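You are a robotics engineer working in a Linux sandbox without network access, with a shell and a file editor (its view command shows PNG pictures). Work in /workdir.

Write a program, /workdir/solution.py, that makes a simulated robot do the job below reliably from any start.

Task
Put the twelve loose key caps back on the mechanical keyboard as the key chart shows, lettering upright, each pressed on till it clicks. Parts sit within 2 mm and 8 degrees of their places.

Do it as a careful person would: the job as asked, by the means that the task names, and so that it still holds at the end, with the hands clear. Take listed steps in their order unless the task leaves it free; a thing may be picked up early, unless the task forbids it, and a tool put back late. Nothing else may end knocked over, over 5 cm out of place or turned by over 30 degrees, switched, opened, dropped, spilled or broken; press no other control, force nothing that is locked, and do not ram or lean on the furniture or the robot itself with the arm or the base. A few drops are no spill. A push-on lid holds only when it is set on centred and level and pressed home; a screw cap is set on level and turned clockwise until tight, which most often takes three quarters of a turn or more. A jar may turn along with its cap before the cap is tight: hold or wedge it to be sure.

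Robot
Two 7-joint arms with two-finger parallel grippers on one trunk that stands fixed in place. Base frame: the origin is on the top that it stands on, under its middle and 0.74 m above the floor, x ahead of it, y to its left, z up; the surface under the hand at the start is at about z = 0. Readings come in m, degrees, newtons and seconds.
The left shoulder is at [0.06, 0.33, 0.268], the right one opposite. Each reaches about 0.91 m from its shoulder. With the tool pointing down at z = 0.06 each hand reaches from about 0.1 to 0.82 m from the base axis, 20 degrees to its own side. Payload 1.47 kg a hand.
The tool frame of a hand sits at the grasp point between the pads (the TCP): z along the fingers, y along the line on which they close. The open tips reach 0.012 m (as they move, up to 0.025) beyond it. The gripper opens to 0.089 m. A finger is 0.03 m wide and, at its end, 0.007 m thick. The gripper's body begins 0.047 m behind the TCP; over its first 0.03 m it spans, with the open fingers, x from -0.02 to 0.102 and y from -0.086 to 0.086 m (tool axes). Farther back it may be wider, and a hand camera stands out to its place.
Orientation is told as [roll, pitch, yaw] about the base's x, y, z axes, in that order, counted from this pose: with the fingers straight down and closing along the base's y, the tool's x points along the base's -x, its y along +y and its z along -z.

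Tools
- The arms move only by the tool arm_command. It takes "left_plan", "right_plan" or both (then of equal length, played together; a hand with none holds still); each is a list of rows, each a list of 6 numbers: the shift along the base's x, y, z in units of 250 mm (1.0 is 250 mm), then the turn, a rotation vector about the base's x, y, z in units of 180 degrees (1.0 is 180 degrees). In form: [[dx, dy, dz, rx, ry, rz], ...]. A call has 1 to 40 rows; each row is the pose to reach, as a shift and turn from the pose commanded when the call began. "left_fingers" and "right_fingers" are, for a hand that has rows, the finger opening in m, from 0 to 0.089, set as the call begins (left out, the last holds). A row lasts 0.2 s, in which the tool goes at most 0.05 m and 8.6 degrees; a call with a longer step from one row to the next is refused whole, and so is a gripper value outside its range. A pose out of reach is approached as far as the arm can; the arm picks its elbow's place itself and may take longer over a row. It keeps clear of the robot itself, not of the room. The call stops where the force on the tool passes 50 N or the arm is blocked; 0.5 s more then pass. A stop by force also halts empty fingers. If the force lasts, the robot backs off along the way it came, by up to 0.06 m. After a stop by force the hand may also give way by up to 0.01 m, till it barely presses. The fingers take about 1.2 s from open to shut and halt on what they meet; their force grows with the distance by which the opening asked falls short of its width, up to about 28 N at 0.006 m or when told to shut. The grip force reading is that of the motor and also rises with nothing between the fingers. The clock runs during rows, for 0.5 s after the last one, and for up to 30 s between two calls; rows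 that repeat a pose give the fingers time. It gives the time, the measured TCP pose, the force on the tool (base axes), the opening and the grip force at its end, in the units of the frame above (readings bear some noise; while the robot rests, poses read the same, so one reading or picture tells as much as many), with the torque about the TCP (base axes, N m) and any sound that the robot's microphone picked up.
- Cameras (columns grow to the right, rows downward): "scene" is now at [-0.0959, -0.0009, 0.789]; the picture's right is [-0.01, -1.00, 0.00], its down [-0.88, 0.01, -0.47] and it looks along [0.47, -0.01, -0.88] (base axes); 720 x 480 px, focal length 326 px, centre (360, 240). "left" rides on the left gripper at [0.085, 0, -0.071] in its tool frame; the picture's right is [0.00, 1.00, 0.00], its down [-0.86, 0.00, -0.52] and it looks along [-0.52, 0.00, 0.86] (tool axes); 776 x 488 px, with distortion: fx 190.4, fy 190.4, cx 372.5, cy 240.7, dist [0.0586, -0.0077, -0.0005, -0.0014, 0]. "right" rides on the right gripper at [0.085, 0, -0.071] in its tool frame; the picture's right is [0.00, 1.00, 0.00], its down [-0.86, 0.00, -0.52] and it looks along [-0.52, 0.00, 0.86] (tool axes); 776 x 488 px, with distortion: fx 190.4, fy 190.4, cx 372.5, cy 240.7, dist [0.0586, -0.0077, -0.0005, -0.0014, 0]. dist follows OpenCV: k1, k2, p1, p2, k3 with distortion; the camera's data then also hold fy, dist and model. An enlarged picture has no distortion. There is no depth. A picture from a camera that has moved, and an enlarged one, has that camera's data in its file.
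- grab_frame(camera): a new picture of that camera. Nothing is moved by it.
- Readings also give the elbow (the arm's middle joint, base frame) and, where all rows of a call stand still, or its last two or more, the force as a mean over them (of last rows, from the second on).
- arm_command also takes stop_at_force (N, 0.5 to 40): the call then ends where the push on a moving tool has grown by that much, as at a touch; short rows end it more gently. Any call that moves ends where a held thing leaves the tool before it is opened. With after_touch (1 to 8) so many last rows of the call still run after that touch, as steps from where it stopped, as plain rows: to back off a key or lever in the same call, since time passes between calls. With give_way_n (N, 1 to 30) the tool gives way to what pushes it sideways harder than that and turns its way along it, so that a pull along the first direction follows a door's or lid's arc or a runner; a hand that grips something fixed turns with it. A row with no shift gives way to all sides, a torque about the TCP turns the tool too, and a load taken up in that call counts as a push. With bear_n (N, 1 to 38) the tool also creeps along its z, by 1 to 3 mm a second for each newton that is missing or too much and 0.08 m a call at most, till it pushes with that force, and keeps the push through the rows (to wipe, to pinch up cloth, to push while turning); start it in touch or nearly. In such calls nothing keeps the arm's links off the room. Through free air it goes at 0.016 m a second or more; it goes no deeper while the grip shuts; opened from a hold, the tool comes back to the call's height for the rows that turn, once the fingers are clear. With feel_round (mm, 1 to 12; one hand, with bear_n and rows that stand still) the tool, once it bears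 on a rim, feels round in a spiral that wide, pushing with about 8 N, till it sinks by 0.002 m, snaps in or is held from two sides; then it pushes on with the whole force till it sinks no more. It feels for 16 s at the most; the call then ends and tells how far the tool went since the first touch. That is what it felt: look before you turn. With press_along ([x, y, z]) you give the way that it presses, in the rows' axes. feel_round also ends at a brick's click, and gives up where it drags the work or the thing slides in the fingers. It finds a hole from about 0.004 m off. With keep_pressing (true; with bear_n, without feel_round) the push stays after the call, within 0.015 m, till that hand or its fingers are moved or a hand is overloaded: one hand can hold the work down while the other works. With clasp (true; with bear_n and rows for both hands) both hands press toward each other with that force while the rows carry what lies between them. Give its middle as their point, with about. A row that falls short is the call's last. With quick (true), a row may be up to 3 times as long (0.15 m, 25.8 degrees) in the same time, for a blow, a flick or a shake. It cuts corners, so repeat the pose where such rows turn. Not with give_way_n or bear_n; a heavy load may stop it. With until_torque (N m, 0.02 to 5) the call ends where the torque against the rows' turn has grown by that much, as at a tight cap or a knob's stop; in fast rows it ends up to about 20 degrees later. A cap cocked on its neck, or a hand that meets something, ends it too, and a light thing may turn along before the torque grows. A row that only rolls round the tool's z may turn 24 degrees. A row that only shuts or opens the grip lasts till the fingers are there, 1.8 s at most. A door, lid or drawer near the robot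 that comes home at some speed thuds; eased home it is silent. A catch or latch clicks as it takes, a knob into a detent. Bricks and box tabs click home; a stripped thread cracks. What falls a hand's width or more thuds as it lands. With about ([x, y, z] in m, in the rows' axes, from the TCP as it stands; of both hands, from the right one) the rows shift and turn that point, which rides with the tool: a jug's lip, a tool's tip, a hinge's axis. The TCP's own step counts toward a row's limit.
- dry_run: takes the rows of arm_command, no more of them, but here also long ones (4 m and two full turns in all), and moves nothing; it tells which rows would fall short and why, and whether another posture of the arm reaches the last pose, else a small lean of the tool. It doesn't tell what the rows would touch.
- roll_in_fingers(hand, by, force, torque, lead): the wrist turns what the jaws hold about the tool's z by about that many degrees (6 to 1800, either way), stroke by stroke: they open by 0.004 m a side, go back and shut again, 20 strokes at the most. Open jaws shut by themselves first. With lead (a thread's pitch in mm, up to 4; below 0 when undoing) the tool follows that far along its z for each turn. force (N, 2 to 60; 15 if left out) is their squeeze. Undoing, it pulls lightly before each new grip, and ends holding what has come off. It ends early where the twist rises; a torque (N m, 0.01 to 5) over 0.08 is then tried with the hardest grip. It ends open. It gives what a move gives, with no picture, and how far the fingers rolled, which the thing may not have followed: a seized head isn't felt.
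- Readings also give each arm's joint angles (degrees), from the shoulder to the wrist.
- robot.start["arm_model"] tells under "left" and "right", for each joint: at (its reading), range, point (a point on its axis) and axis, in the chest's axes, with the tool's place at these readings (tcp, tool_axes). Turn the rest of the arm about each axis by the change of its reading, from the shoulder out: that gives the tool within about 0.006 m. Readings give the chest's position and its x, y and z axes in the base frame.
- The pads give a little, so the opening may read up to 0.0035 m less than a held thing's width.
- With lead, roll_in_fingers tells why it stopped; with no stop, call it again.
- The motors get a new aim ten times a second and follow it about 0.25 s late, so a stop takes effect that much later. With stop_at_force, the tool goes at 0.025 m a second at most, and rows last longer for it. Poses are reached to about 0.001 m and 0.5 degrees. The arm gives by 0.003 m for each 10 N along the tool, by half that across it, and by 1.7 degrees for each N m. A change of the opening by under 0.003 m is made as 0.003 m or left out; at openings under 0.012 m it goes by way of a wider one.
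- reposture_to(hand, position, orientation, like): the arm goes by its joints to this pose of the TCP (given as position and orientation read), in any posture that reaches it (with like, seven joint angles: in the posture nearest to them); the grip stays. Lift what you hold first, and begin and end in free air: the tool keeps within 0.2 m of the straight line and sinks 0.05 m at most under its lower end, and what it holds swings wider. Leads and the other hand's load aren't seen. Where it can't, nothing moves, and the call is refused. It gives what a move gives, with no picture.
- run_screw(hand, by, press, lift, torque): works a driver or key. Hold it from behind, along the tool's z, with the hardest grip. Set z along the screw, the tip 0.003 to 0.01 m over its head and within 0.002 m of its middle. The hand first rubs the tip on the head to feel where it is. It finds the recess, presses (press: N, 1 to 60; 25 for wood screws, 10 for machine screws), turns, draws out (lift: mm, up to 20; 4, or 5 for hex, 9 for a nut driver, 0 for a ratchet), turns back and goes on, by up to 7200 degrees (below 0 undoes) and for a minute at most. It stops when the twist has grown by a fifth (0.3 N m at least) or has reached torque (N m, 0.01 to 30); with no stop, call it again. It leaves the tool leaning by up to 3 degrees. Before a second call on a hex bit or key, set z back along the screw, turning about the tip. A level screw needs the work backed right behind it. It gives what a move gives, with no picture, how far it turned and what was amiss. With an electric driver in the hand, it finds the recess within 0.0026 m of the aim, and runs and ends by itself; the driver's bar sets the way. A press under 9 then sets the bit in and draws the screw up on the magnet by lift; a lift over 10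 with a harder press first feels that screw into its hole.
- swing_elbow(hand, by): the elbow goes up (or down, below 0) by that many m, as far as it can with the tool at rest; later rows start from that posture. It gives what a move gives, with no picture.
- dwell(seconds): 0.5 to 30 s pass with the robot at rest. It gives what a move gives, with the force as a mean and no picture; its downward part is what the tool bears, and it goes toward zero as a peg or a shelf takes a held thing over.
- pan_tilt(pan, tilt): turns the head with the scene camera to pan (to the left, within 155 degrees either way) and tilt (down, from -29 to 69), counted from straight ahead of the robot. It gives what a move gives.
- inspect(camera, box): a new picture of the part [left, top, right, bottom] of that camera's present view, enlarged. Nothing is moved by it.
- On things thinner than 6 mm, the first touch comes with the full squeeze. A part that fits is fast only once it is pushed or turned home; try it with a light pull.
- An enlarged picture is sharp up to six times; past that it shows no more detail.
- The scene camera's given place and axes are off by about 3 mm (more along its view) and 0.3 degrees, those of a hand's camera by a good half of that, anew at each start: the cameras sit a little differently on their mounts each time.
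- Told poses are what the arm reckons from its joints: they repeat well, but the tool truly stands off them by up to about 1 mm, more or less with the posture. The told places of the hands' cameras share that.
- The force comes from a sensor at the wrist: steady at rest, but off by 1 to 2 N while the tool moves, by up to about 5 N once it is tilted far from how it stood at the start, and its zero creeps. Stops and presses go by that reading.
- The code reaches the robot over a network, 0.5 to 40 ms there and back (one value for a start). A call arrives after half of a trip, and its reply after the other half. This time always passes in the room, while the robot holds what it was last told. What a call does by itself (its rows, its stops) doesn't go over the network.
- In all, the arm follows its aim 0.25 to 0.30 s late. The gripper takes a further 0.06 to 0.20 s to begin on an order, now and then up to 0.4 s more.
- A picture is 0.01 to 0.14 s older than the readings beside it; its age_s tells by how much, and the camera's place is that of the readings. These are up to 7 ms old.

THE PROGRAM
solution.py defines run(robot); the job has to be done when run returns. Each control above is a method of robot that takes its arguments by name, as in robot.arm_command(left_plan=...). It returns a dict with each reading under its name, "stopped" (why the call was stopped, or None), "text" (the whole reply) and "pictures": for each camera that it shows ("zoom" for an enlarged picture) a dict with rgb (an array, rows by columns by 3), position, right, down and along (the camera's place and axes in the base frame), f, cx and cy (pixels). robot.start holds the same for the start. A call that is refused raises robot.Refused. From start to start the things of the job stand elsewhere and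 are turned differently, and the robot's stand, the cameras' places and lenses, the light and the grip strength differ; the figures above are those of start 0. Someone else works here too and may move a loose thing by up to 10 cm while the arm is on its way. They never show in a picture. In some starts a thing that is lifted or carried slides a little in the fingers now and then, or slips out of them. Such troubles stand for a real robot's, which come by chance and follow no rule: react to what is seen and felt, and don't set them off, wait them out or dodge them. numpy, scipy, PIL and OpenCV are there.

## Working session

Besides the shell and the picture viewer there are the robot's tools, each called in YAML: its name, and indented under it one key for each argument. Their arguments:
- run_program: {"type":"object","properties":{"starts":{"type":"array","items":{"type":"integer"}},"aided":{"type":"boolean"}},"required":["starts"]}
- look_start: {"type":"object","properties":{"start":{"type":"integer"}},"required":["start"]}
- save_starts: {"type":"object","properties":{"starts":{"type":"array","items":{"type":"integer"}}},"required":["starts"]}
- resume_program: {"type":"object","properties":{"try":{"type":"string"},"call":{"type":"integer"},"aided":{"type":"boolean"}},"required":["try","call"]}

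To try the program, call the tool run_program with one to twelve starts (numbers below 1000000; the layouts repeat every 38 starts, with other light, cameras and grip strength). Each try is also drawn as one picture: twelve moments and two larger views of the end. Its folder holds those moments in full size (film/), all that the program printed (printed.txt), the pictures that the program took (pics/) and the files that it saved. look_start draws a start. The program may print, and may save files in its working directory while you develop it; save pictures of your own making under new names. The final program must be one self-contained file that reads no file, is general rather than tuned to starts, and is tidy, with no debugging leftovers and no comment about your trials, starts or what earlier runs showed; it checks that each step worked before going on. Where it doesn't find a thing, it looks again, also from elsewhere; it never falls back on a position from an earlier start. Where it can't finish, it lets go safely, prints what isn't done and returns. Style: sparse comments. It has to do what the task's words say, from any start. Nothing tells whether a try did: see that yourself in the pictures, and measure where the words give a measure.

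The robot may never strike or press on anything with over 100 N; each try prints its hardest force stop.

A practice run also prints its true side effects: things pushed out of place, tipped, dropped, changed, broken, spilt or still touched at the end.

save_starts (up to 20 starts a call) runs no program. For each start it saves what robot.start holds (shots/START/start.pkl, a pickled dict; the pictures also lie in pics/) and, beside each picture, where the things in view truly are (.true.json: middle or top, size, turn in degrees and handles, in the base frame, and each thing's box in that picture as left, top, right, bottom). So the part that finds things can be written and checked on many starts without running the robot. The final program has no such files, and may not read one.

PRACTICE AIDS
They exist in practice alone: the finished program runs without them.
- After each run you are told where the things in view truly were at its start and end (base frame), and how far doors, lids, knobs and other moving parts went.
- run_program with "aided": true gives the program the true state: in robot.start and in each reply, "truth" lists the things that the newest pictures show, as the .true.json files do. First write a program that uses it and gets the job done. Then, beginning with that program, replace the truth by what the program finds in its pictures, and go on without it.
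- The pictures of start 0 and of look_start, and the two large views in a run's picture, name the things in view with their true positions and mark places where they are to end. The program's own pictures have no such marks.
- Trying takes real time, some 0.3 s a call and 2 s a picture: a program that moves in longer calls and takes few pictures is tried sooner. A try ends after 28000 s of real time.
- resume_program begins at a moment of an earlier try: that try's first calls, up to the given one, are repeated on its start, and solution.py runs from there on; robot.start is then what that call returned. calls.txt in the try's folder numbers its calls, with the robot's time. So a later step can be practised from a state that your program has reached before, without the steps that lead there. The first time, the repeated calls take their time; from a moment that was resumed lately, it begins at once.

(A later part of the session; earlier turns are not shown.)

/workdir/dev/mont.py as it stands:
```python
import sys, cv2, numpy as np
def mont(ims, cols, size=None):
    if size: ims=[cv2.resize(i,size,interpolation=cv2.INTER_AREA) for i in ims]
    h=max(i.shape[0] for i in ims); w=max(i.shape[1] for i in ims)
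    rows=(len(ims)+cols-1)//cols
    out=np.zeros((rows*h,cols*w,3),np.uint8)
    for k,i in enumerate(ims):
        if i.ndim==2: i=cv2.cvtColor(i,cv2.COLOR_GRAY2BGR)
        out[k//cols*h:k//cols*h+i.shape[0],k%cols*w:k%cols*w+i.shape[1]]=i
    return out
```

```bash
cd /workdir; cat src/p3_rig.py src/p4_legend.py
```

```text
# ---------------------------------------------------------------- the robot's controls

class View:
    """A picture together with its camera."""

    def __init__(self, picture):
        self.rgb = np.ascontiguousarray(picture["rgb"], np.uint8)
        R = Rotation.from_matrix(np.c_[picture["right"], picture["down"], picture["along"]]).as_matrix()
        self.eye = Pose(np.array(picture["position"], float), R)
        self.focal = np.array([picture["f"], picture.get("fy", picture["f"])])
        self.centre = np.array([picture["cx"], picture["cy"]]) - 0.5
        self.lens = picture.get("dist", np.zeros(5))
        self.size = np.array(self.rgb.shape[1::-1])

    def project(self, points):
        local = self.eye.local(points)
        x, y = np.moveaxis(local[..., :2] / np.maximum(local[..., 2:], 1e-4), -1, 0)
        k1, k2, p1, p2, _ = self.lens
        r2 = np.minimum(x * x + y * y, 5.5)
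        bend = 1 + k1 * r2 + k2 * r2 * r2
        bent = np.stack([x * (bend + 2 * p1 * y) + p2 * (r2 + 2 * x * x),
                         y * (bend + 2 * p2 * x) + p1 * (r2 + 2 * y * y)], -1)
        return np.where(local[..., 2:] > 1e-3, bent * self.focal + self.centre, -1e4)

    def shows(self, points, border=2):
        pixels = self.project(points)
        return ((pixels >= border) & (pixels <= self.size - 1 - border)).all(-1)

    def sample(self, points, image=None):
        """The picture's values at a grid of points."""
        pixels = np.clip(self.project(points), -1e4, 1e4).astype(np.float32)
        return cv2.remap(self.rgb if image is None else image, pixels[..., 0], pixels[..., 1], cv2.INTER_LINEAR,
                         borderMode=cv2.BORDER_REPLICATE)

    def gray(self):
        return self.rgb.mean(2, dtype=np.float32)

    def shade(self, points):
        pixels = np.moveaxis(self.project(points)[..., ::-1], -1, 0)
        return ndimage.map_coordinates(self.gray, pixels, float, order=1, mode="nearest")

    def grain(self, points):
        """The width of a pixel at these points."""
        return self.eye.local(points)[..., 2] / self.focal[0]

    def rays(self, pixels):
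        """Directions of these pixels of an enlarged picture."""
        flat = (np.asarray(pixels) - self.centre) / self.focal
        return np.concatenate([flat, np.ones_like(flat[..., :1])], -1) @ self.eye.R.T

    def on_level(self, pixels, z):
        rays = self.rays(pixels)
        return self.eye.p + rays * (z - self.eye.p[2]) / np.minimum(rays[..., 2:], -1e-6)


class Rig:
    """The robot's controls, in terms of poses."""

    def __init__(self, robot):
        self.robot, self.state = robot, robot.start
        chest = np.array(robot.start["chest position"])
        self.arms = {hand: Arm(robot.start["arm_model"][hand], chest) for hand in HANDS}
        self.aim = {hand: self.pose(hand) for hand in HANDS}
        self.plain = {name: View(picture) for name, picture in robot.start["pictures"].items()}
        self.mounts = {hand: self.pose(hand).inverse() * self.plain[hand].eye for hand in HANDS}

    def pose(self, hand):
        R = Rotation.from_euler("xyz", self.state[hand + "_orientation"], degrees=True).as_matrix()
        return Pose(np.array(self.state[hand + "_position"], float), R @ TOOL_DOWN)

    def joints(self, hand):
        return np.array(self.state[hand + "_joint angles"], float)

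    def width(self, hand):
        return self.state[hand + "_width"]

    def force(self, hand):
        return np.array(self.state[hand + "_force"], float)

    def body(self, hand):
        """Capsules of everything on the robot but this hand's arm."""
        other = HANDS[hand == "left"]
        a, b, radius, _ = self.arms[other].capsules(self.joints(other), self.width(other))
        return [np.r_[x, y] for x, y in zip((a[0], b[0], radius), stack(MAST_SHAPE + HEAD_SHAPE))]

    def balls(self):
        """The whole robot as balls: middles and radii."""
        a, b, radius = stack(MAST_SHAPE)
        middles, owner = balls_along(a, b, radius)
        parts = [(middles, radius[owner])]
        for hand in HANDS:
            middles, radius, _ = self.arms[hand].balls(self.joints(hand), self.width(hand))
            parts.append((middles[0], radius))
        return [np.concatenate(column) for column in zip(*parts)]

    def move(self, hand, goal, step=0.03, rest=0, fingers=None, **options):
        """Moves the tool in a straight line; tells why it stopped short, if it did."""
        aim = self.aim[hand]
        shift, swing = goal.p - aim.p, rotvec(goal.R @ aim.R.T)
        count = int(np.clip(np.ceil(max(norm(shift) / step, norm(swing) / 7)), 1, 40 - rest))
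        rows = np.minimum(np.arange(1, count + rest + 1) / count, 1)[:, None] * np.r_[shift / 0.25, swing / 180]
        if fingers is not None:
            options[hand + "_fingers"] = fingers
        self.state = self.robot.arm_command(**{hand + "_plan": rows.tolist()}, **options)
        stopped = self.state["stopped"]
        self.aim[hand] = self.pose(hand) if stopped or norm(self.pose(hand).p - goal.p) > 0.012 else goal
        return stopped

    def shift(self, hand, by, **options):
        return self.move(hand, self.aim[hand].shifted(by), **options)

    def grip(self, hand, width):
        self.move(hand, self.aim[hand], rest=2 + int(abs(width - self.width(hand)) / 0.013), fingers=width)

    def settle(self, hand, goal, within=0.0002):
        for _ in range(3):
            now, aim = self.pose(hand), self.aim[hand]
            if norm(goal.p - now.p) < within and angle(goal.R @ now.R.T) < 0.6:
                break
            self.move(hand, Pose(aim.p + goal.p - now.p, goal.R @ now.R.T @ aim.R), rest=1)

    def reposture(self, hand, q, goal):
        orientation = Rotation.from_matrix(goal.R @ TOOL_DOWN).as_euler("xyz", degrees=True)
        try:
            self.state = self.robot.reposture_to(hand=hand, position=goal.p.tolist(),
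                                                 orientation=orientation.tolist(), like=q.tolist())
        except self.robot.Refused as refusal:
            raise Trouble(f"the {hand} arm finds no way: {refusal}") from None
        self.aim[hand] = self.pose(hand) if self.state["stopped"] else goal
        return self.state["stopped"]

    def turn_head(self, pan, tilt):
        self.state = self.robot.pan_tilt(pan=float(pan), tilt=float(tilt))
        self.plain["scene"] = self.look("scene")

    def camera(self, name):
        """The plain view's camera as it stands now."""
        if name in HANDS:
            self.plain[name].eye = self.pose(name) * self.mounts[name]
        return self.plain[name]

    def placed(self, name, view):
        if name in HANDS:
            view.eye.p = self.pose(name).world(self.mounts[name].p)
        return view

    def look(self, name):
        return self.placed(name, View(self.robot.grab_frame(camera=name)["pictures"][name]))

    def look_at(self, name, points):
        """An enlarged picture that holds these points."""
        camera = self.camera(name)
        pixels = camera.project(np.reshape(points, (-1, 3)))
        low, high = pixels.min(0), pixels.max(0)
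        half = camera.size / 2 * np.clip(((high - low + 8) / camera.size).max(), 1 / 6, 1)
        middle = np.clip((low + high) / 2, half, camera.size - half)
        box = np.rint(np.r_[middle - half, middle + half]).astype(int).tolist()
        return self.placed(name, View(self.robot.inspect(camera=name, box=box)["pictures"]["zoom"]))


# ---------------------------------------------------------------- reading the caps

# Outlines of the bold sans lettering, in hundredths of the type size.
GLYPHS = {
    "F": "57,69 7,69 7,0 21,0 21,25 56,25 56,36 21,36 21,58 57,58",
    "0": "25,70 18,68 13,65 8,58 4,43 4,26 7,13 13,4 23,-1 33,-1 43,4 49,14 52,29 52,42 49,56 45,63 40,67 35,69"
         " / 27,59 31,58 35,55 38,44 37,22 35,13 30,10 26,10 22,13 19,20 18,27 19,51 22,56",
    "1": "24,69 7,58 7,47 24,57 24,10 7,10 7,0 53,0 53,10 37,10 37,69",
    "2": "13,67 6,60 4,50 17,49 21,57 27,59 32,58 35,54 35,48 30,40 15,26 6,16 3,10 3,0 51,0 51,11 19,11 24,18"
         " 43,35 47,40 50,49 48,60 42,67 32,70 21,70",
    "3": "19,69 12,66 7,61 4,51 17,50 21,57 26,59 31,58 35,55 36,50 35,44 30,41 20,40 20,30 35,27 38,22 37,15"
         " 34,12 28,10 21,12 16,20 2,19 7,7 15,1 25,-1 38,0 48,6 52,15 52,22 49,28 45,32 38,35 44,38 48,43 50,48"
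         " 49,58 46,64 38,69 28,70",
    "4": "31,69 2,25 2,14 33,14 33,0 46,0 46,14 55,14 55,24 46,24 46,69 / 33,55 33,24 13,24",
    "5": "7,69 4,31 17,31 24,35 30,35 36,31 38,22 35,14 29,10 22,11 18,14 16,19 3,18 5,10 10,4 18,0 29,-1 39,1"
         " 46,6 51,13 53,24 51,33 45,41 38,45 26,46 18,42 19,58 48,58 48,69",
    "6": "24,70 15,66 7,56 4,44 4,25 7,12 13,4 20,0 33,-1 43,3 49,9 52,19 51,32 45,41 36,45 25,44 17,39 18,48"
         " 21,55 27,59 33,58 37,52 50,54 46,63 40,68 34,70"
         " / 26,34 34,32 38,25 38,19 36,14 33,11 29,10 22,13 18,21 19,29 22,33",
    "7": "4,69 4,58 38,58 22,32 15,11 14,0 28,0 32,22 40,39 51,58 51,69",
    "8": "20,69 10,64 5,56 5,49 10,39 15,36 9,32 5,27 3,21 3,13 7,6 15,1 23,-1 38,0 46,5 51,13 52,21 51,26 48,31"
         " 40,36 48,43 50,48 50,55 47,63 39,68 31,70 / 24,30 32,30 37,26 37,15 32,9 24,9 18,13 17,23 19,28"
         " / 26,60 32,59 36,54 36,45 34,42 29,40 22,42 19,47 20,56 22,59",
    "9": "30,70 19,69 11,65 7,60 4,50 4,42 6,35 9,30 13,26 19,24 27,24 38,29 36,17 30,10 23,10 17,17 5,15 6,10"
         " 11,4 15,1 22,-1 35,0 42,5 49,14 52,28 51,46 47,59 40,67"
         " / 26,59 31,58 34,56 37,47 36,38 28,34 22,36 19,39 18,45 19,54 23,58",
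}
INK_CELL, INK_SIZE = 0.00005, 401
TOP = UP * CAP_HEIGHT


def grid(xs, ys, z=0.0):
    x, y = np.meshgrid(xs, ys)
    return np.dstack([x, y, np.full_like(x, z)])


def span(half, step):
    return np.arange(-round(half / step), round(half / step) + 1) * step


def standardise(values):
    values = values - values.mean(-1, keepdims=True)
    return values / (norm(values)[..., None] + 1e-6)


@functools.cache
def ink_map(number, blur):
    outlines, advance = [], 0
    for letter in f"F{number}":
        for outline in GLYPHS[letter].split("/"):
            outlines.append(np.array([point.split(",") for point in outline.split()], float) + [advance, 0])
        advance += 61.1 if letter == "F" else 55.6
    heights = np.concatenate(outlines)[:, 1]
    scale = min(0.00687 / np.ptp(heights), 0.0119 / advance)
    middle = [advance / 2, (heights.max() + heights.min()) / 2]
    fine = [(((outline - middle) * scale + [0, 0.00067]) / INK_CELL + INK_SIZE / 2) * 4 - 0.5 for outline in outlines]
    image = cv2.fillPoly(np.zeros((INK_SIZE * 4,) * 2, np.float32), [np.rint(x).astype(np.int32) for x in fine], 1)
    image = cv2.resize(image, (INK_SIZE,) * 2, interpolation=cv2.INTER_AREA)
    return cv2.GaussianBlur(image, (0, 0), blur / INK_CELL)


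def ink_at(number, blur, points):
    cells = np.moveaxis(points[..., 1::-1], -1, 0) / INK_CELL + INK_SIZE // 2
    return ndimage.map_coordinates(ink_map(number, round(blur, 4)), cells, order=1)


@functools.cache
def legend_bank():
    """Every legend at every turn, on a disc of half-millimetre cells."""
    points = grid(span(0.0065, 0.0005), span(0.0065, 0.0005))
    inside, yaws = norm(points) < 0.0066, np.arange(0, 360, 10)
    bank = [[ink_at(number, 0.0004, points[inside] @ turn("z", yaw)) for yaw in yaws] for number in NUMBERS]
    return inside, yaws, standardise(np.array(bank, np.float32))


@dataclass
class Reading:
    number: int
    pose: Pose
    score: float
    lead: float = 0.0


def align(view, pose, points, shades, slack):
    """Moves a pattern, within its slack (mm and degrees, own axes), till it lies on the picture's."""
    points = points.reshape(-1, 3)
    free = np.diag(np.array(slack, float))[np.nonzero(slack)]
    u, v = standardise(points[:, :2].T)
    shadows = np.linalg.qr(np.transpose([u ** i * v ** j for i in range(3) for j in range(4) if i + j < 4]))[0]

    def level(values):
        return standardise(values - shadows @ (values @ shadows))

    shades = level(shades.ravel())

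    def moved(x):
        by = x @ free
        return pose * Pose(by[:3] / 1000, Rotation.from_rotvec(by[3:], degrees=True).as_matrix())

    def misfit(x):
        return np.r_[level(np.sqrt(view.shade(moved(x).world(points)))) - shades, 0.01 * x]

    def slope(x):
        return np.array([(misfit(x + d) - misfit(x - d)) / 0.04 for d in 0.02 * np.eye(len(x))]).T

    fit = least_squares(misfit, np.zeros(len(free)), slope, method="lm", xtol=1e-3, ftol=1e-3, max_nfev=30)
    return moved(fit.x), 1 - (fit.fun[:len(shades)] ** 2).sum() / 2


def fit_legend(view, pose, number, slack=(3, 3, 0, 0, 0, 10)):
    grain = view.grain(pose.world(TOP))
    step = max(0.00015, 0.6 * grain)
    points = grid(span(0.0062, step), span(0.005, step) + 0.0006)
    top, score = align(view, pose.shifted(pose.R @ TOP), points, -ink_at(number, max(0.0001, 0.8 * grain), points), slack)
    return Reading(number, top.shifted(-top.R @ TOP), score)


def read_cap(view, guess, reach=0.005):
    """The legend that shows best in the plane of the guessed cap's top, within reach of its middle."""
    inside, yaws, bank = legend_bank()
    steps = span(reach + 0.0065, 0.0005)
    fine = (steps[:, None] + span(0.00017, 0.00017)).ravel()
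    patch = cv2.resize(view.sample(guess.world(grid(fine, fine, CAP_HEIGHT)), view.gray), (len(steps),) * 2,
                       interpolation=cv2.INTER_AREA)
    ink = 1 - patch / (cv2.morphologyEx(patch, cv2.MORPH_CLOSE, disc(3)) + 3)
    windows = np.lib.stride_tricks.sliding_window_view(ink, inside.shape)[:, :, inside]
    scores = np.tensordot(bank, standardise(windows), (2, 2)) * np.minimum(windows.std(-1) / 0.06, 1)
    best = scores.reshape(len(NUMBERS), -1).max(1)
    readings = []
    for n in np.argsort(-best)[:4]:
        if best[n] > max(0.5, best.max() - 0.12):
            k, row, column = np.unravel_index(scores[n].argmax(), scores[n].shape)
            x, y = steps[np.array([column, row]) + len(inside) // 2]
            readings.append(fit_legend(view, guess * Pose.flat(x, y, yaws[k]), NUMBERS[n]))
    readings.sort(key=lambda reading: -reading.score)
    if not readings or readings[0].score < 0.72:
        return None
    readings[0].lead = readings[0].score - readings[1].score if len(readings) > 1 else 0.1
    return readings[0]
```

```bash
cd /workdir; cat src/p5_survey.py src/p6_close.py
```

```text
# ---------------------------------------------------------------- finding things on the desk

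# Keys in pitches: row's middle, from, to, brightness.
KEYS = [(y, 0, 15, 0.6) for y in (1.2, 0.2, -0.8, -1.8, -2.8)] + [
    (1.2, 0, 13, 1), (0.2, 1.5, 13.5, 1), (-0.8, 1.75, 12.75, 1), (-1.8, 2.25, 12.25, 1), (-2.8, 3.75, 10, 1),
    (2.8, 0, 1, 1), (-1.8, 16.25, 17.25, 1)] + [(y, 15.25, 18.25, 1) for y in (2.8, 1.2, 0.2, -2.8)]


def blueness(view):
    rgb = cv2.GaussianBlur(view.rgb.astype(np.float32), (0, 0), 0.7) + 4
    return np.log(rgb[..., 2] / rgb[..., 0])


def desk_tint(view):
    points = grid(span(0.3, 0.01) + 0.3, span(0.55, 0.01))
    values = view.sample(points, blueness(view))[view.shows(points)]
    return np.median(values[np.abs(values - np.percentile(values, 85)) < 0.1])


def disc(radius):
    return cv2.getStructuringElement(cv2.MORPH_ELLIPSE, (2 * radius + 1,) * 2)


def unhidden(eye, points, balls):
    """Which points no ball hides from the eye."""
    middles, radius = balls
    towards, far = middles - eye, norm(middles - eye)
    keep = far > radius + 0.012
    towards, edge = (towards / far[:, None])[keep], np.sqrt(1 - (radius[keep] / far[keep]) ** 2)
    rays = (points - eye).reshape(-1, 3).astype(np.float32)
    rays /= norm(rays)[:, None]
    clear = [(part @ towards.T.astype(np.float32) < edge).all(1) for part in np.array_split(rays, len(rays) // 4000 + 1)]
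    return np.concatenate(clear).reshape(points.shape[:-1])


def unblocked(eye, points, room):
    """Which points neither the keyboard nor the chart hides from the eye."""
    rays = (eye - points) / (eye[2] - points[..., 2:])
    heights = (0.002, 0.012, 0.025, 0.05, 0.08, 0.11, 0.14, 0.16, 0.172)
    return np.all([room.to_things(points + rays * height) > 0.003 for height in heights if height < eye[2]], 0)


class Sight:
    """A plain picture of the desk, with what the robot hid of it."""

    def __init__(self, view, tint, balls):
        self.view, self.balls = view, balls
        self.off_desk = tint - blueness(view)

    def open(self, points):
        seen = self.view.shows(points)
        seen[seen] = unhidden(self.view.eye.p, points[seen], self.balls)
        return seen

    def desk(self, points):
        return (np.abs(self.view.sample(points, self.off_desk)) < 0.13) & self.view.shows(points)

    def bare(self, points):
        """Whether nothing but the desk shows at all these points."""
        return bool(self.view.shows(points).all() and (self.view.sample(points, self.off_desk) < 0.07).all())

    def spots(self, room):
        """Places of the small things that lie on the desk."""
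        points = cv2.resize(room.cells(), None, fx=2, fy=2, interpolation=cv2.INTER_LINEAR) + TOP / 2
        off = np.clip(self.view.sample(points, self.off_desk), 0, 0.3)
        small = cv2.GaussianBlur(cv2.morphologyEx(off, cv2.MORPH_TOPHAT, disc(8)), (0, 0), 2)
        peaks = (small == cv2.dilate(small, disc(6))) & (small > 0.06)
        points = points[peaks][np.argsort(-small[peaks])]
        return points[self.open(points) & unblocked(self.view.eye.p, points, room) & room.on_desk(points)]


def measure_desk(room, sights):
    """Takes the desk's far and side edges as walls."""
    points = room.cells()
    desk = cv2.morphologyEx(np.any([sight.desk(points) for sight in sights], 0).astype(np.uint8),
                            cv2.MORPH_OPEN, disc(2))
    xs, ys = points[desk.sum(1) > 12, 0, 0], points[0, desk.sum(0) > 12, 1]
    if not len(xs) or not len(ys):
        raise Trouble("the desk is not in view")
    room.desk = np.array([[xs.min(), ys.min()], [xs.max(), ys.max()]])


def scan(image, pattern, cell, middle, yaws):
    """Where the pattern matches best in a square top view round this middle: score and pose."""
    best, half = (-1.0, None), (len(image) - 1) / 2
    for yaw in yaws:
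        turned = cv2.warpAffine(image, cv2.getRotationMatrix2D((half, half), float(yaw), 1), image.shape)
        scores = cv2.matchTemplate(turned, pattern, cv2.TM_CCOEFF_NORMED)
        _, score, _, corner = cv2.minMaxLoc(scores)
        if score > best[0]:
            offset = (corner + (np.array(pattern.shape[::-1]) - 1) / 2 - half) * cell
            best = score, Pose.flat(*middle[:2], yaw) * Pose.flat(*offset, 0)
    return best


def keyboard_pattern(cell):
    points = grid(span(0.178, cell), span(0.068, cell), KEY_TOP - 0.003)
    x, y = points[..., 0] / PITCH + 9.125, points[..., 1] / PITCH
    shades, soft = np.zeros(x.shape, np.float32), max(cell, 0.005) / PITCH
    for row, begin, end, level in KEYS:
        inside = np.minimum(np.minimum(x - begin, end - x), 0.52 - np.abs(y - row))
        shades = np.maximum(shades, level * np.clip(inside / soft + 0.4, 0, 1))
    return points, shades.astype(np.float32)


def fit_keyboard(view, guess):
    points, shades = keyboard_pattern(0.002)
    return align(view, guess, points, shades, (10, 10, 0, 0, 0, 4))


def find_keyboard(views, middle, reach):
    """Score, pose and view of the best match within reach of this middle."""
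    cell, found = 0.006, []
    points = grid(span(reach, cell) + middle[0], span(reach, cell) + middle[1], KEY_TOP)
    grain = np.random.default_rng(0).normal(0, 6, points.shape[:2]).astype(np.float32)
    for view in views:
        image = view.sample(points, cv2.GaussianBlur(view.gray, (0, 0), 1)) + grain
        _, guess = scan(image, keyboard_pattern(cell)[1], cell, middle, range(0, 360, 5))
        pose, score = fit_keyboard(view, guess)
        found.append((score, pose, view))
    return max(found, key=lambda match: match[0])


def covered(room, sights, points):
    """1 where something covers the desk in every sight, -1 where the desk shows, 0 where it is hidden."""
    seen = [sight.open(points) & unblocked(sight.view.eye.p, points, room) for sight in sights]
    desk = np.any([sight.desk(points) for sight in sights], 0)
    return np.where(desk, -1, np.any(seen, 0)).astype(np.float32)


def find_chart(room, sights):
    """The tent card behind the keyboard, by the front and the ends of its foot."""
    cell, middle = 0.003, room.keyboard.world([0, 0.25, 0])
    room.chart = None
    points = grid(span(0.42, cell) + middle[0], span(0.42, cell) + middle[1])
    image = np.where(room.to_keyboard(points) < 0.02, -1, covered(room, sights, points)).astype(np.float32)
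    foot = grid(span(CHART[0] / 2 + 0.03, cell), span(0.03, cell))
    pattern = np.float32((np.abs(foot[..., 0]) < CHART[0] / 2) & (foot[..., 1] > 0))
    score, front = scan(cv2.GaussianBlur(image, (0, 0), 1), pattern, cell, middle, room.keyboard.yaw + span(40, 1))
    if score > 0.75:
        room.chart = front * Pose.flat(0, CHART[1] / 2, 0)
    return score


def map_clutter(room, sights):
    points = room.cells()
    room.clutter = None
    things = (covered(room, sights, points) > 0) & room.on_desk(points) & (room.to_things(points) > 0.015)
    things = cv2.morphologyEx(things.astype(np.uint8), cv2.MORPH_OPEN, disc(4))
    room.clutter = np.minimum(cv2.distanceTransform(1 - things, cv2.DIST_L2, 5) * room.CELL, 1)


# ---------------------------------------------------------------- close looks with a hand's camera

# Outline of a finger in mm, y from its pad: end, end, outward.
FINGER_EDGES = [
    ((14.4, 3, 24.4), (14.4, 6.6, 24.4), (0, 0, 1.5)),
    ((14.4, 7.5, 22.6), (14.4, 7.5, 7.6), (0, 1, 0)),
    ((14.4, 8.2, 5.8), (14.4, 10.4, 5.8), (0, 0, 1.5)),
    ((14.4, 11.5, 3.6), (14.4, 11.5, -3.4), (0, 1, 0)),
    ((10.4, 0, 24.1), (-7.6, 0, 24.1), (0, -1, 0)),
]


def finger_outline(width):
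    """Points on both fingers' edges and their outward directions, in the tool's axes."""
    points = np.concatenate([np.linspace(a, b, 8) for a, b, _ in FINGER_EDGES]) / 1000 + [0, width / 2, 0]
    outward = np.repeat([edge[2] for edge in FINGER_EDGES], 8, 0)
    return np.r_[points, points * [1, -1, 1]], np.r_[outward, outward * [1, -1, 1]]


def camera_error(view, tool, width):
    """How far the camera stands from its supposed place, by the fingers, and the share of their outline seen."""
    points, outward = finger_outline(width)
    points, outward, error = tool.world(points), outward @ tool.R.T, np.zeros(3)
    for reach, step, gap, gain in ((0.008, 0.0008, 0.0007, 3), (0.001, 0.0002, 0.0002, 0.3),
                                   (0.0002, 0.00005, 0.00012, 0.3)):
        errors = error + np.array(list(itertools.product(span(reach, step), repeat=3)))
        seen = points - errors[:, None]
        dark = view.shade(points - error - 0.001 * outward).mean() + 10
        contrast = (view.shade(seen + gap * outward) - view.shade(seen - gap * outward)) / dark
        best = np.tanh(gain * contrast).sum(1).argmax()
        error = errors[best]
    return error, (contrast[best] > 0.08).mean()


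def slot_pose(keyboard, number):
    return keyboard * Pose.flat(SLOT_X[number - 1], ROW_Y, 0, SEAT_Z)


def find_stems(view, keyboard):
    """Middles of the red switch stems that show along the F row, in the keyboard's axes."""
    cell = float(np.clip(view.grain(keyboard.world([0, ROW_Y, SLIDER_Z])), 0.0002, 0.0003))
    local = grid(span(0.17, cell), span(0.025, cell) + ROW_Y, SLIDER_Z)
    points = keyboard.world(local)
    rgb = cv2.GaussianBlur(view.sample(points).astype(np.float32), (0, 0), 1)
    shown = view.shows(points)
    red = (rgb[..., 0] - np.maximum(rgb[..., 1], rgb[..., 2]) > 0.25 * rgb[..., 0] + 4) & shown
    red = cv2.morphologyEx(red.astype(np.uint8), cv2.MORPH_CLOSE, disc(round(0.001 / cell)))
    labels, count = ndimage.label(ndimage.binary_fill_holes(red))
    cut = set(labels[cv2.erode(shown.astype(np.uint8), disc(1), borderValue=0) == 0])
    stems = []
    for label, box in enumerate(ndimage.find_objects(labels), 1):
        blob = local[box][labels[box] == label]
        if label not in cut and 28e-6 < len(blob) * cell ** 2 < 75e-6 and 0.006 < np.ptp(blob[:, 0]) < 0.011:
            stems.append(blob.mean(0))
    return np.reshape(stems, (-1, 3))


def fit_row(view, keyboard, empty):
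    """The keyboard's pose by the stems in view, and the numbers of their slots; None if they don't fit."""
    stems = find_stems(view, keyboard)
    rays = keyboard.world(stems) - view.eye.p
    steep = norm(rays[:, :2]) < -0.85 * rays[:, 2]
    stems, rays = stems[steep], rays[steep]
    numbers = np.abs(stems[:, :1] - SLOT_X).argmin(1) + 1
    slots = np.c_[SLOT_X[numbers - 1], np.tile([ROW_Y, SLIDER_Z], (len(numbers), 1))]
    if not len(stems) or not set(numbers) <= set(empty) or norm(stems - slots).max() > 0.008:
        return None
    pivot = Pose(slots.mean(0) * [1, 1, 0], np.eye(3))

    def moved(x):
        return keyboard * pivot * Pose.flat(x[0] * 0.005, x[1] * 0.005, x[3] * 0.5, x[2] * 0.001) * pivot.inverse()

    def misfit(x):
        to_slots = moved(x).world(slots) - view.eye.p
        return np.r_[(to_slots - rays * to_slots[:, 2:] / rays[:, 2:])[:, :2].ravel() / 0.00015, x]

    fit = least_squares(misfit, np.zeros(4))
    return (moved(fit.x), set(numbers)) if np.abs(fit.fun[:-4]).max() < 6 else None
```

```bash
cd /workdir; cat src/p7_plan.py; cat dev/harness.py dev/load.py
```

```text
# ---------------------------------------------------------------- planning

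OPEN, RELEASE = 0.03, 0.024
STAND_OFF, SELF_MARGIN = 0.04, 0.012
PARK = np.array([0, -20, 0, 75, 0, 125, 0.0])
EFFORT = np.array([1.2, 1.2, 1, 1, 0.8, 0.8, 0.35])  # cost of a degree in each joint


@dataclass(eq=False)
class Cap:
    pose: Pose
    number: int = None
    score: float = 0.0


@dataclass(eq=False)
class Hold:
    hand: str
    number: int
    pose: Pose  # of the cap, in the tool's axes


@dataclass(frozen=True)
class Grip:
    """How the tool stands on a cap: turned to a side, leaning about the closing line, off square, off centre."""
    side: float
    lean: float = 0
    skew: float = 0
    offset: float = 0

    def tool(self, skewed=True):
        R = turn("z", self.side + self.skew * skewed) @ TOOL_DOWN @ turn("y", self.lean)
        if not self.lean:
            return Pose(np.array([self.offset, 0, GRIP_HEIGHT + TIP]), R)
        corner = np.array([-0.015 * np.sign(R[2, 0]), 0, TIP])
        outward = R @ (corner * [1, 0, 0]) * [1, 1, 0]
        along, low = (np.interp(abs(self.lean), [10, 25, 45], values) for values in ([0.014, 0.008, 0.004],
                                                                                    [0.003, 0.002, 0.002]))
        return Pose(outward / norm(outward) * along + UP * low - R @ corner, R)

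    @property
    def opening(self):
        return OPEN + 0.004 * (self.skew != 0)

    @property
    def cost(self):
        return 3 * abs(self.lean) + 4 * abs(self.skew)


LEANS = (-12, 12, 24, 34, 44, 54, 64)
OTHER_GRIPS = [
    [Grip(side) for side in (0, 90, 180, 270)],
    [Grip(side, lean, skew) for side in (0, 90, 180, 270) for lean in (0,) + LEANS for skew in (0, -15, 15, -30, 30)],
]


@dataclass(eq=False)
class Visit:
    """A way to bring a hand to one of several poses: by a posture that stands off it."""
    hand: str
    index: int
    above: Pose
    q: np.ndarray
    cost: float
    clearance: float


def effort(a, b):
    return norm((a - b) * EFFORT)


def standing_off(pose):
    return pose.shifted(-STAND_OFF * pose.R[:, 2])


def visits(hand, space, poses, aboves, thorough=False):
    """The clear postures for going to these poses in a straight line from those above them."""
    arm = space.arm
    room, robot = space.gripper(poses)
    open_ones = np.flatnonzero((room > 0.001) & (robot > SELF_MARGIN))
    if not len(open_ones):
        return []
    seeds = dict(swivels=(0, -25, 25, -55, 55), wrists=(1, -1)) if thorough else {}
    q, index = arm.postures([poses[i] for i in open_ones], **seeds)
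    index = open_ones[index]
    if not len(q):
        return []
    high, there = arm.solve(np.array([aboves[i].p for i in index]), np.array([aboves[i].R for i in index]), q, 8)
    travel = np.minimum(np.minimum(q, high) - arm.low, arm.high - np.maximum(q, high)).min(1)
    room, robot = np.minimum(space.clearances(q), space.clearances(high))
    cost = (6000 * np.maximum(0.045 - robot, 0) + 4000 * np.maximum(0.012 - room, 0) + 8 * np.maximum(15 - travel, 0)
            + 10 * np.maximum(np.abs(q - high).max(1) - 15, 0) + 3 * np.maximum(20 - np.abs(q[:, 5]), 0))
    good = there & (room > 0.001) & (robot > SELF_MARGIN) & (travel > 3)
    return [Visit(hand, index[i], aboves[index[i]], high[i], cost[i], robot[i]) for i in np.flatnonzero(good)]


# ======== practice harness
import pickle, base64, zlib, time
np.set_printoptions(precision=4, suppress=True, linewidth=250)
CALLS = [0]; SERIAL = [0]


def note(*words):
    with open("notes.txt", "a") as f:
        print(*[np.round(w, 4) if isinstance(w, (float, np.ndarray)) else w for w in words], file=f)


class Counting:
    def __init__(self, robot):
        self._r, self.start, self.Refused = robot, robot.start, robot.Refused

    def __getattr__(self, name):
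        f = getattr(self._r, name)

        def call(**k):
            r = f(**k)
            CALLS[0] += 1
            if name in ("arm_command", "reposture_to"):
                h = k.get("hand") or ("left" if "left_plan" in k else "right")
                with open("moves.txt", "a") as log:
                    print(CALLS[0], r["t"], name[:3], h[0], (np.array(k[h + "_plan"][-1][:3]) * 250).round(1) if name == "arm_command" else "", "at", np.array(r[h + "_position"]),
                          np.array(r[h + "_orientation"]), "F", np.array(r[h + "_force"]), "w", r[h + "_width"], np.round(r[h + "_joint angles"]).astype(int), r.get("heard") or "", (r["stopped"] or "")[:200], file=log)
            return r
        return call


def freeze(x, memo):
    if type(x).__name__ in globals() and type(x) is globals()[type(x).__name__] and hasattr(x, "__dict__") and not isinstance(x, dict):
        if id(x) not in memo:
            memo[id(x)] = d = {"__class__": type(x).__name__}
            d.update({k: freeze(v, memo) for k, v in x.__dict__.items() if k not in ("robot", "gray", "shapes") and not (k == "rgb" and not KEEP_RGB[0])})
        return memo[id(x)]
    if type(x) is dict:
        return {k: freeze(v, memo) for k, v in x.items() if k not in ("pictures", "truth")}
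    if type(x) in (list, tuple):
        return type(x)(freeze(v, memo) for v in x)
    return x


def thaw(x, memo):
    if type(x) is dict and "__class__" in x:
        if id(x) not in memo:
            memo[id(x)] = o = object.__new__(globals()[x["__class__"]])
            o.__dict__.update({k: thaw(v, memo) for k, v in x.items() if k != "__class__"})
            if x["__class__"] == "Arm":
                o.shapes = {}
        return memo[id(x)]
    if type(x) is dict:
        return {k: thaw(v, memo) for k, v in x.items()}
    if type(x) in (list, tuple):
        return type(x)(thaw(v, memo) for v in x)
    return x


KEEP_RGB = [False]


def dump(name, x, rgb=False):
    KEEP_RGB[0] = rgb
    with open(name, "ab") as f:
        pickle.dump(zlib.compress(pickle.dumps(freeze(x, {})), 1), f)


_placed, _read_cap, _step, _reposture, _back_off = Rig.placed, read_cap, Job.step, Rig.reposture, Job.back_off


def placed(self, name, view):
    SERIAL[0] += 1
    view.serial, view.call, view.name = SERIAL[0], CALLS[0], name
    view = _placed(self, name, view)
    dump("views.pkl", view)
    return view


def read_cap(view, guess, reach=0.005):
    r = _read_cap(view, guess, reach)
    dump("reads.pkl", (view, guess, reach, r))
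    return r


def step(self):
    note("@", CALLS[0], "t", self.rig.state["t"])
    dump("states.pkl", (CALLS[0], self))
    return _step(self)


def back_off(self):
    note("@", CALLS[0], "t", self.rig.state["t"], "back off")
    dump("states.pkl", (CALLS[0], self))
    return _back_off(self)


def reposture(self, hand, q, goal):
    try:
        return _reposture(self, hand, q, goal)
    except Trouble:
        note("  REFUSED @", CALLS[0], hand, self.joints(hand).tolist(), q.round(1).tolist(), self.width(hand))
        raise


Rig.placed, Job.step, Rig.reposture, Job.back_off = placed, step, reposture, back_off
RESUME = None


def run(robot):
    robot = Counting(robot)
    if RESUME:
        CALLS[0], job = thaw(pickle.loads(zlib.decompress(base64.b64decode(RESUME))), {})
        job.rig.robot = robot
        Job.begin = lambda self: None
    else:
        job = Job(robot)
    (experiment if "experiment" in globals() else Job.run)(job)
import pickle,glob,json,sys,os,zlib
sys.path.insert(0,'/workdir/dev')
exec(''.join(open(p).read() for p in sorted(glob.glob('/workdir/src/p?_*.py'))))
_h=open('/workdir/dev/harness.py').read()
exec(_h[_h.index('def freeze'):_h.index('KEEP_RGB = [')])
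import time
from mont import mont
np.set_printoptions(precision=4,suppress=True,linewidth=200)
def note(*a): pass
def views(run):
    out=[]
    for e in pickle.load(open(glob.glob(f'/workdir/runs/{run}*/log.pkl')[0],'rb')):
        v=View.__new__(View); v.rgb=e['rgb']; v.eye=Pose(*e['eye']); v.focal=e['focal']; v.centre=e['centre']; v.lens=e['lens']; v.size=np.array(v.rgb.shape[1::-1])
        v.tag=e['tag']; v.hand=e['hand']; v.tool=e['tool'] and Pose(*e['tool']); v.width=e['width']; out.append(v)
    return out
def save(name,im): cv2.imwrite(name,im[...,::-1] if im.ndim==3 else im)
def pic(run,n,kind='zoom'):
    base=glob.glob(f'/workdir/runs/{run}*/pics/{n:03d}_{kind}.png')[0]
    d=json.load(open(base[:-3]+'json')); d['rgb']=cv2.imread(base)[...,::-1]
    return View(d)
def records(run,name):
    f=open(glob.glob(f'/workdir/runs/{run}/{name}.pkl')[0],'rb'); out=[]
    try:
        while True: out.append(thaw(pickle.loads(zlib.decompress(pickle.load(f))),{}))
    except EOFError: return out
_files={}
def fill(run,v):
    import at
    if run not in _files:
        calls,files=at.pics(run); _files[run]=dict(zip([int(c[0]) for c in calls][::-1],files[::-1]))
    v.file=_files[run][v.call]; v.rgb=np.ascontiguousarray(cv2.imread(v.file)[...,::-1]); return v
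```

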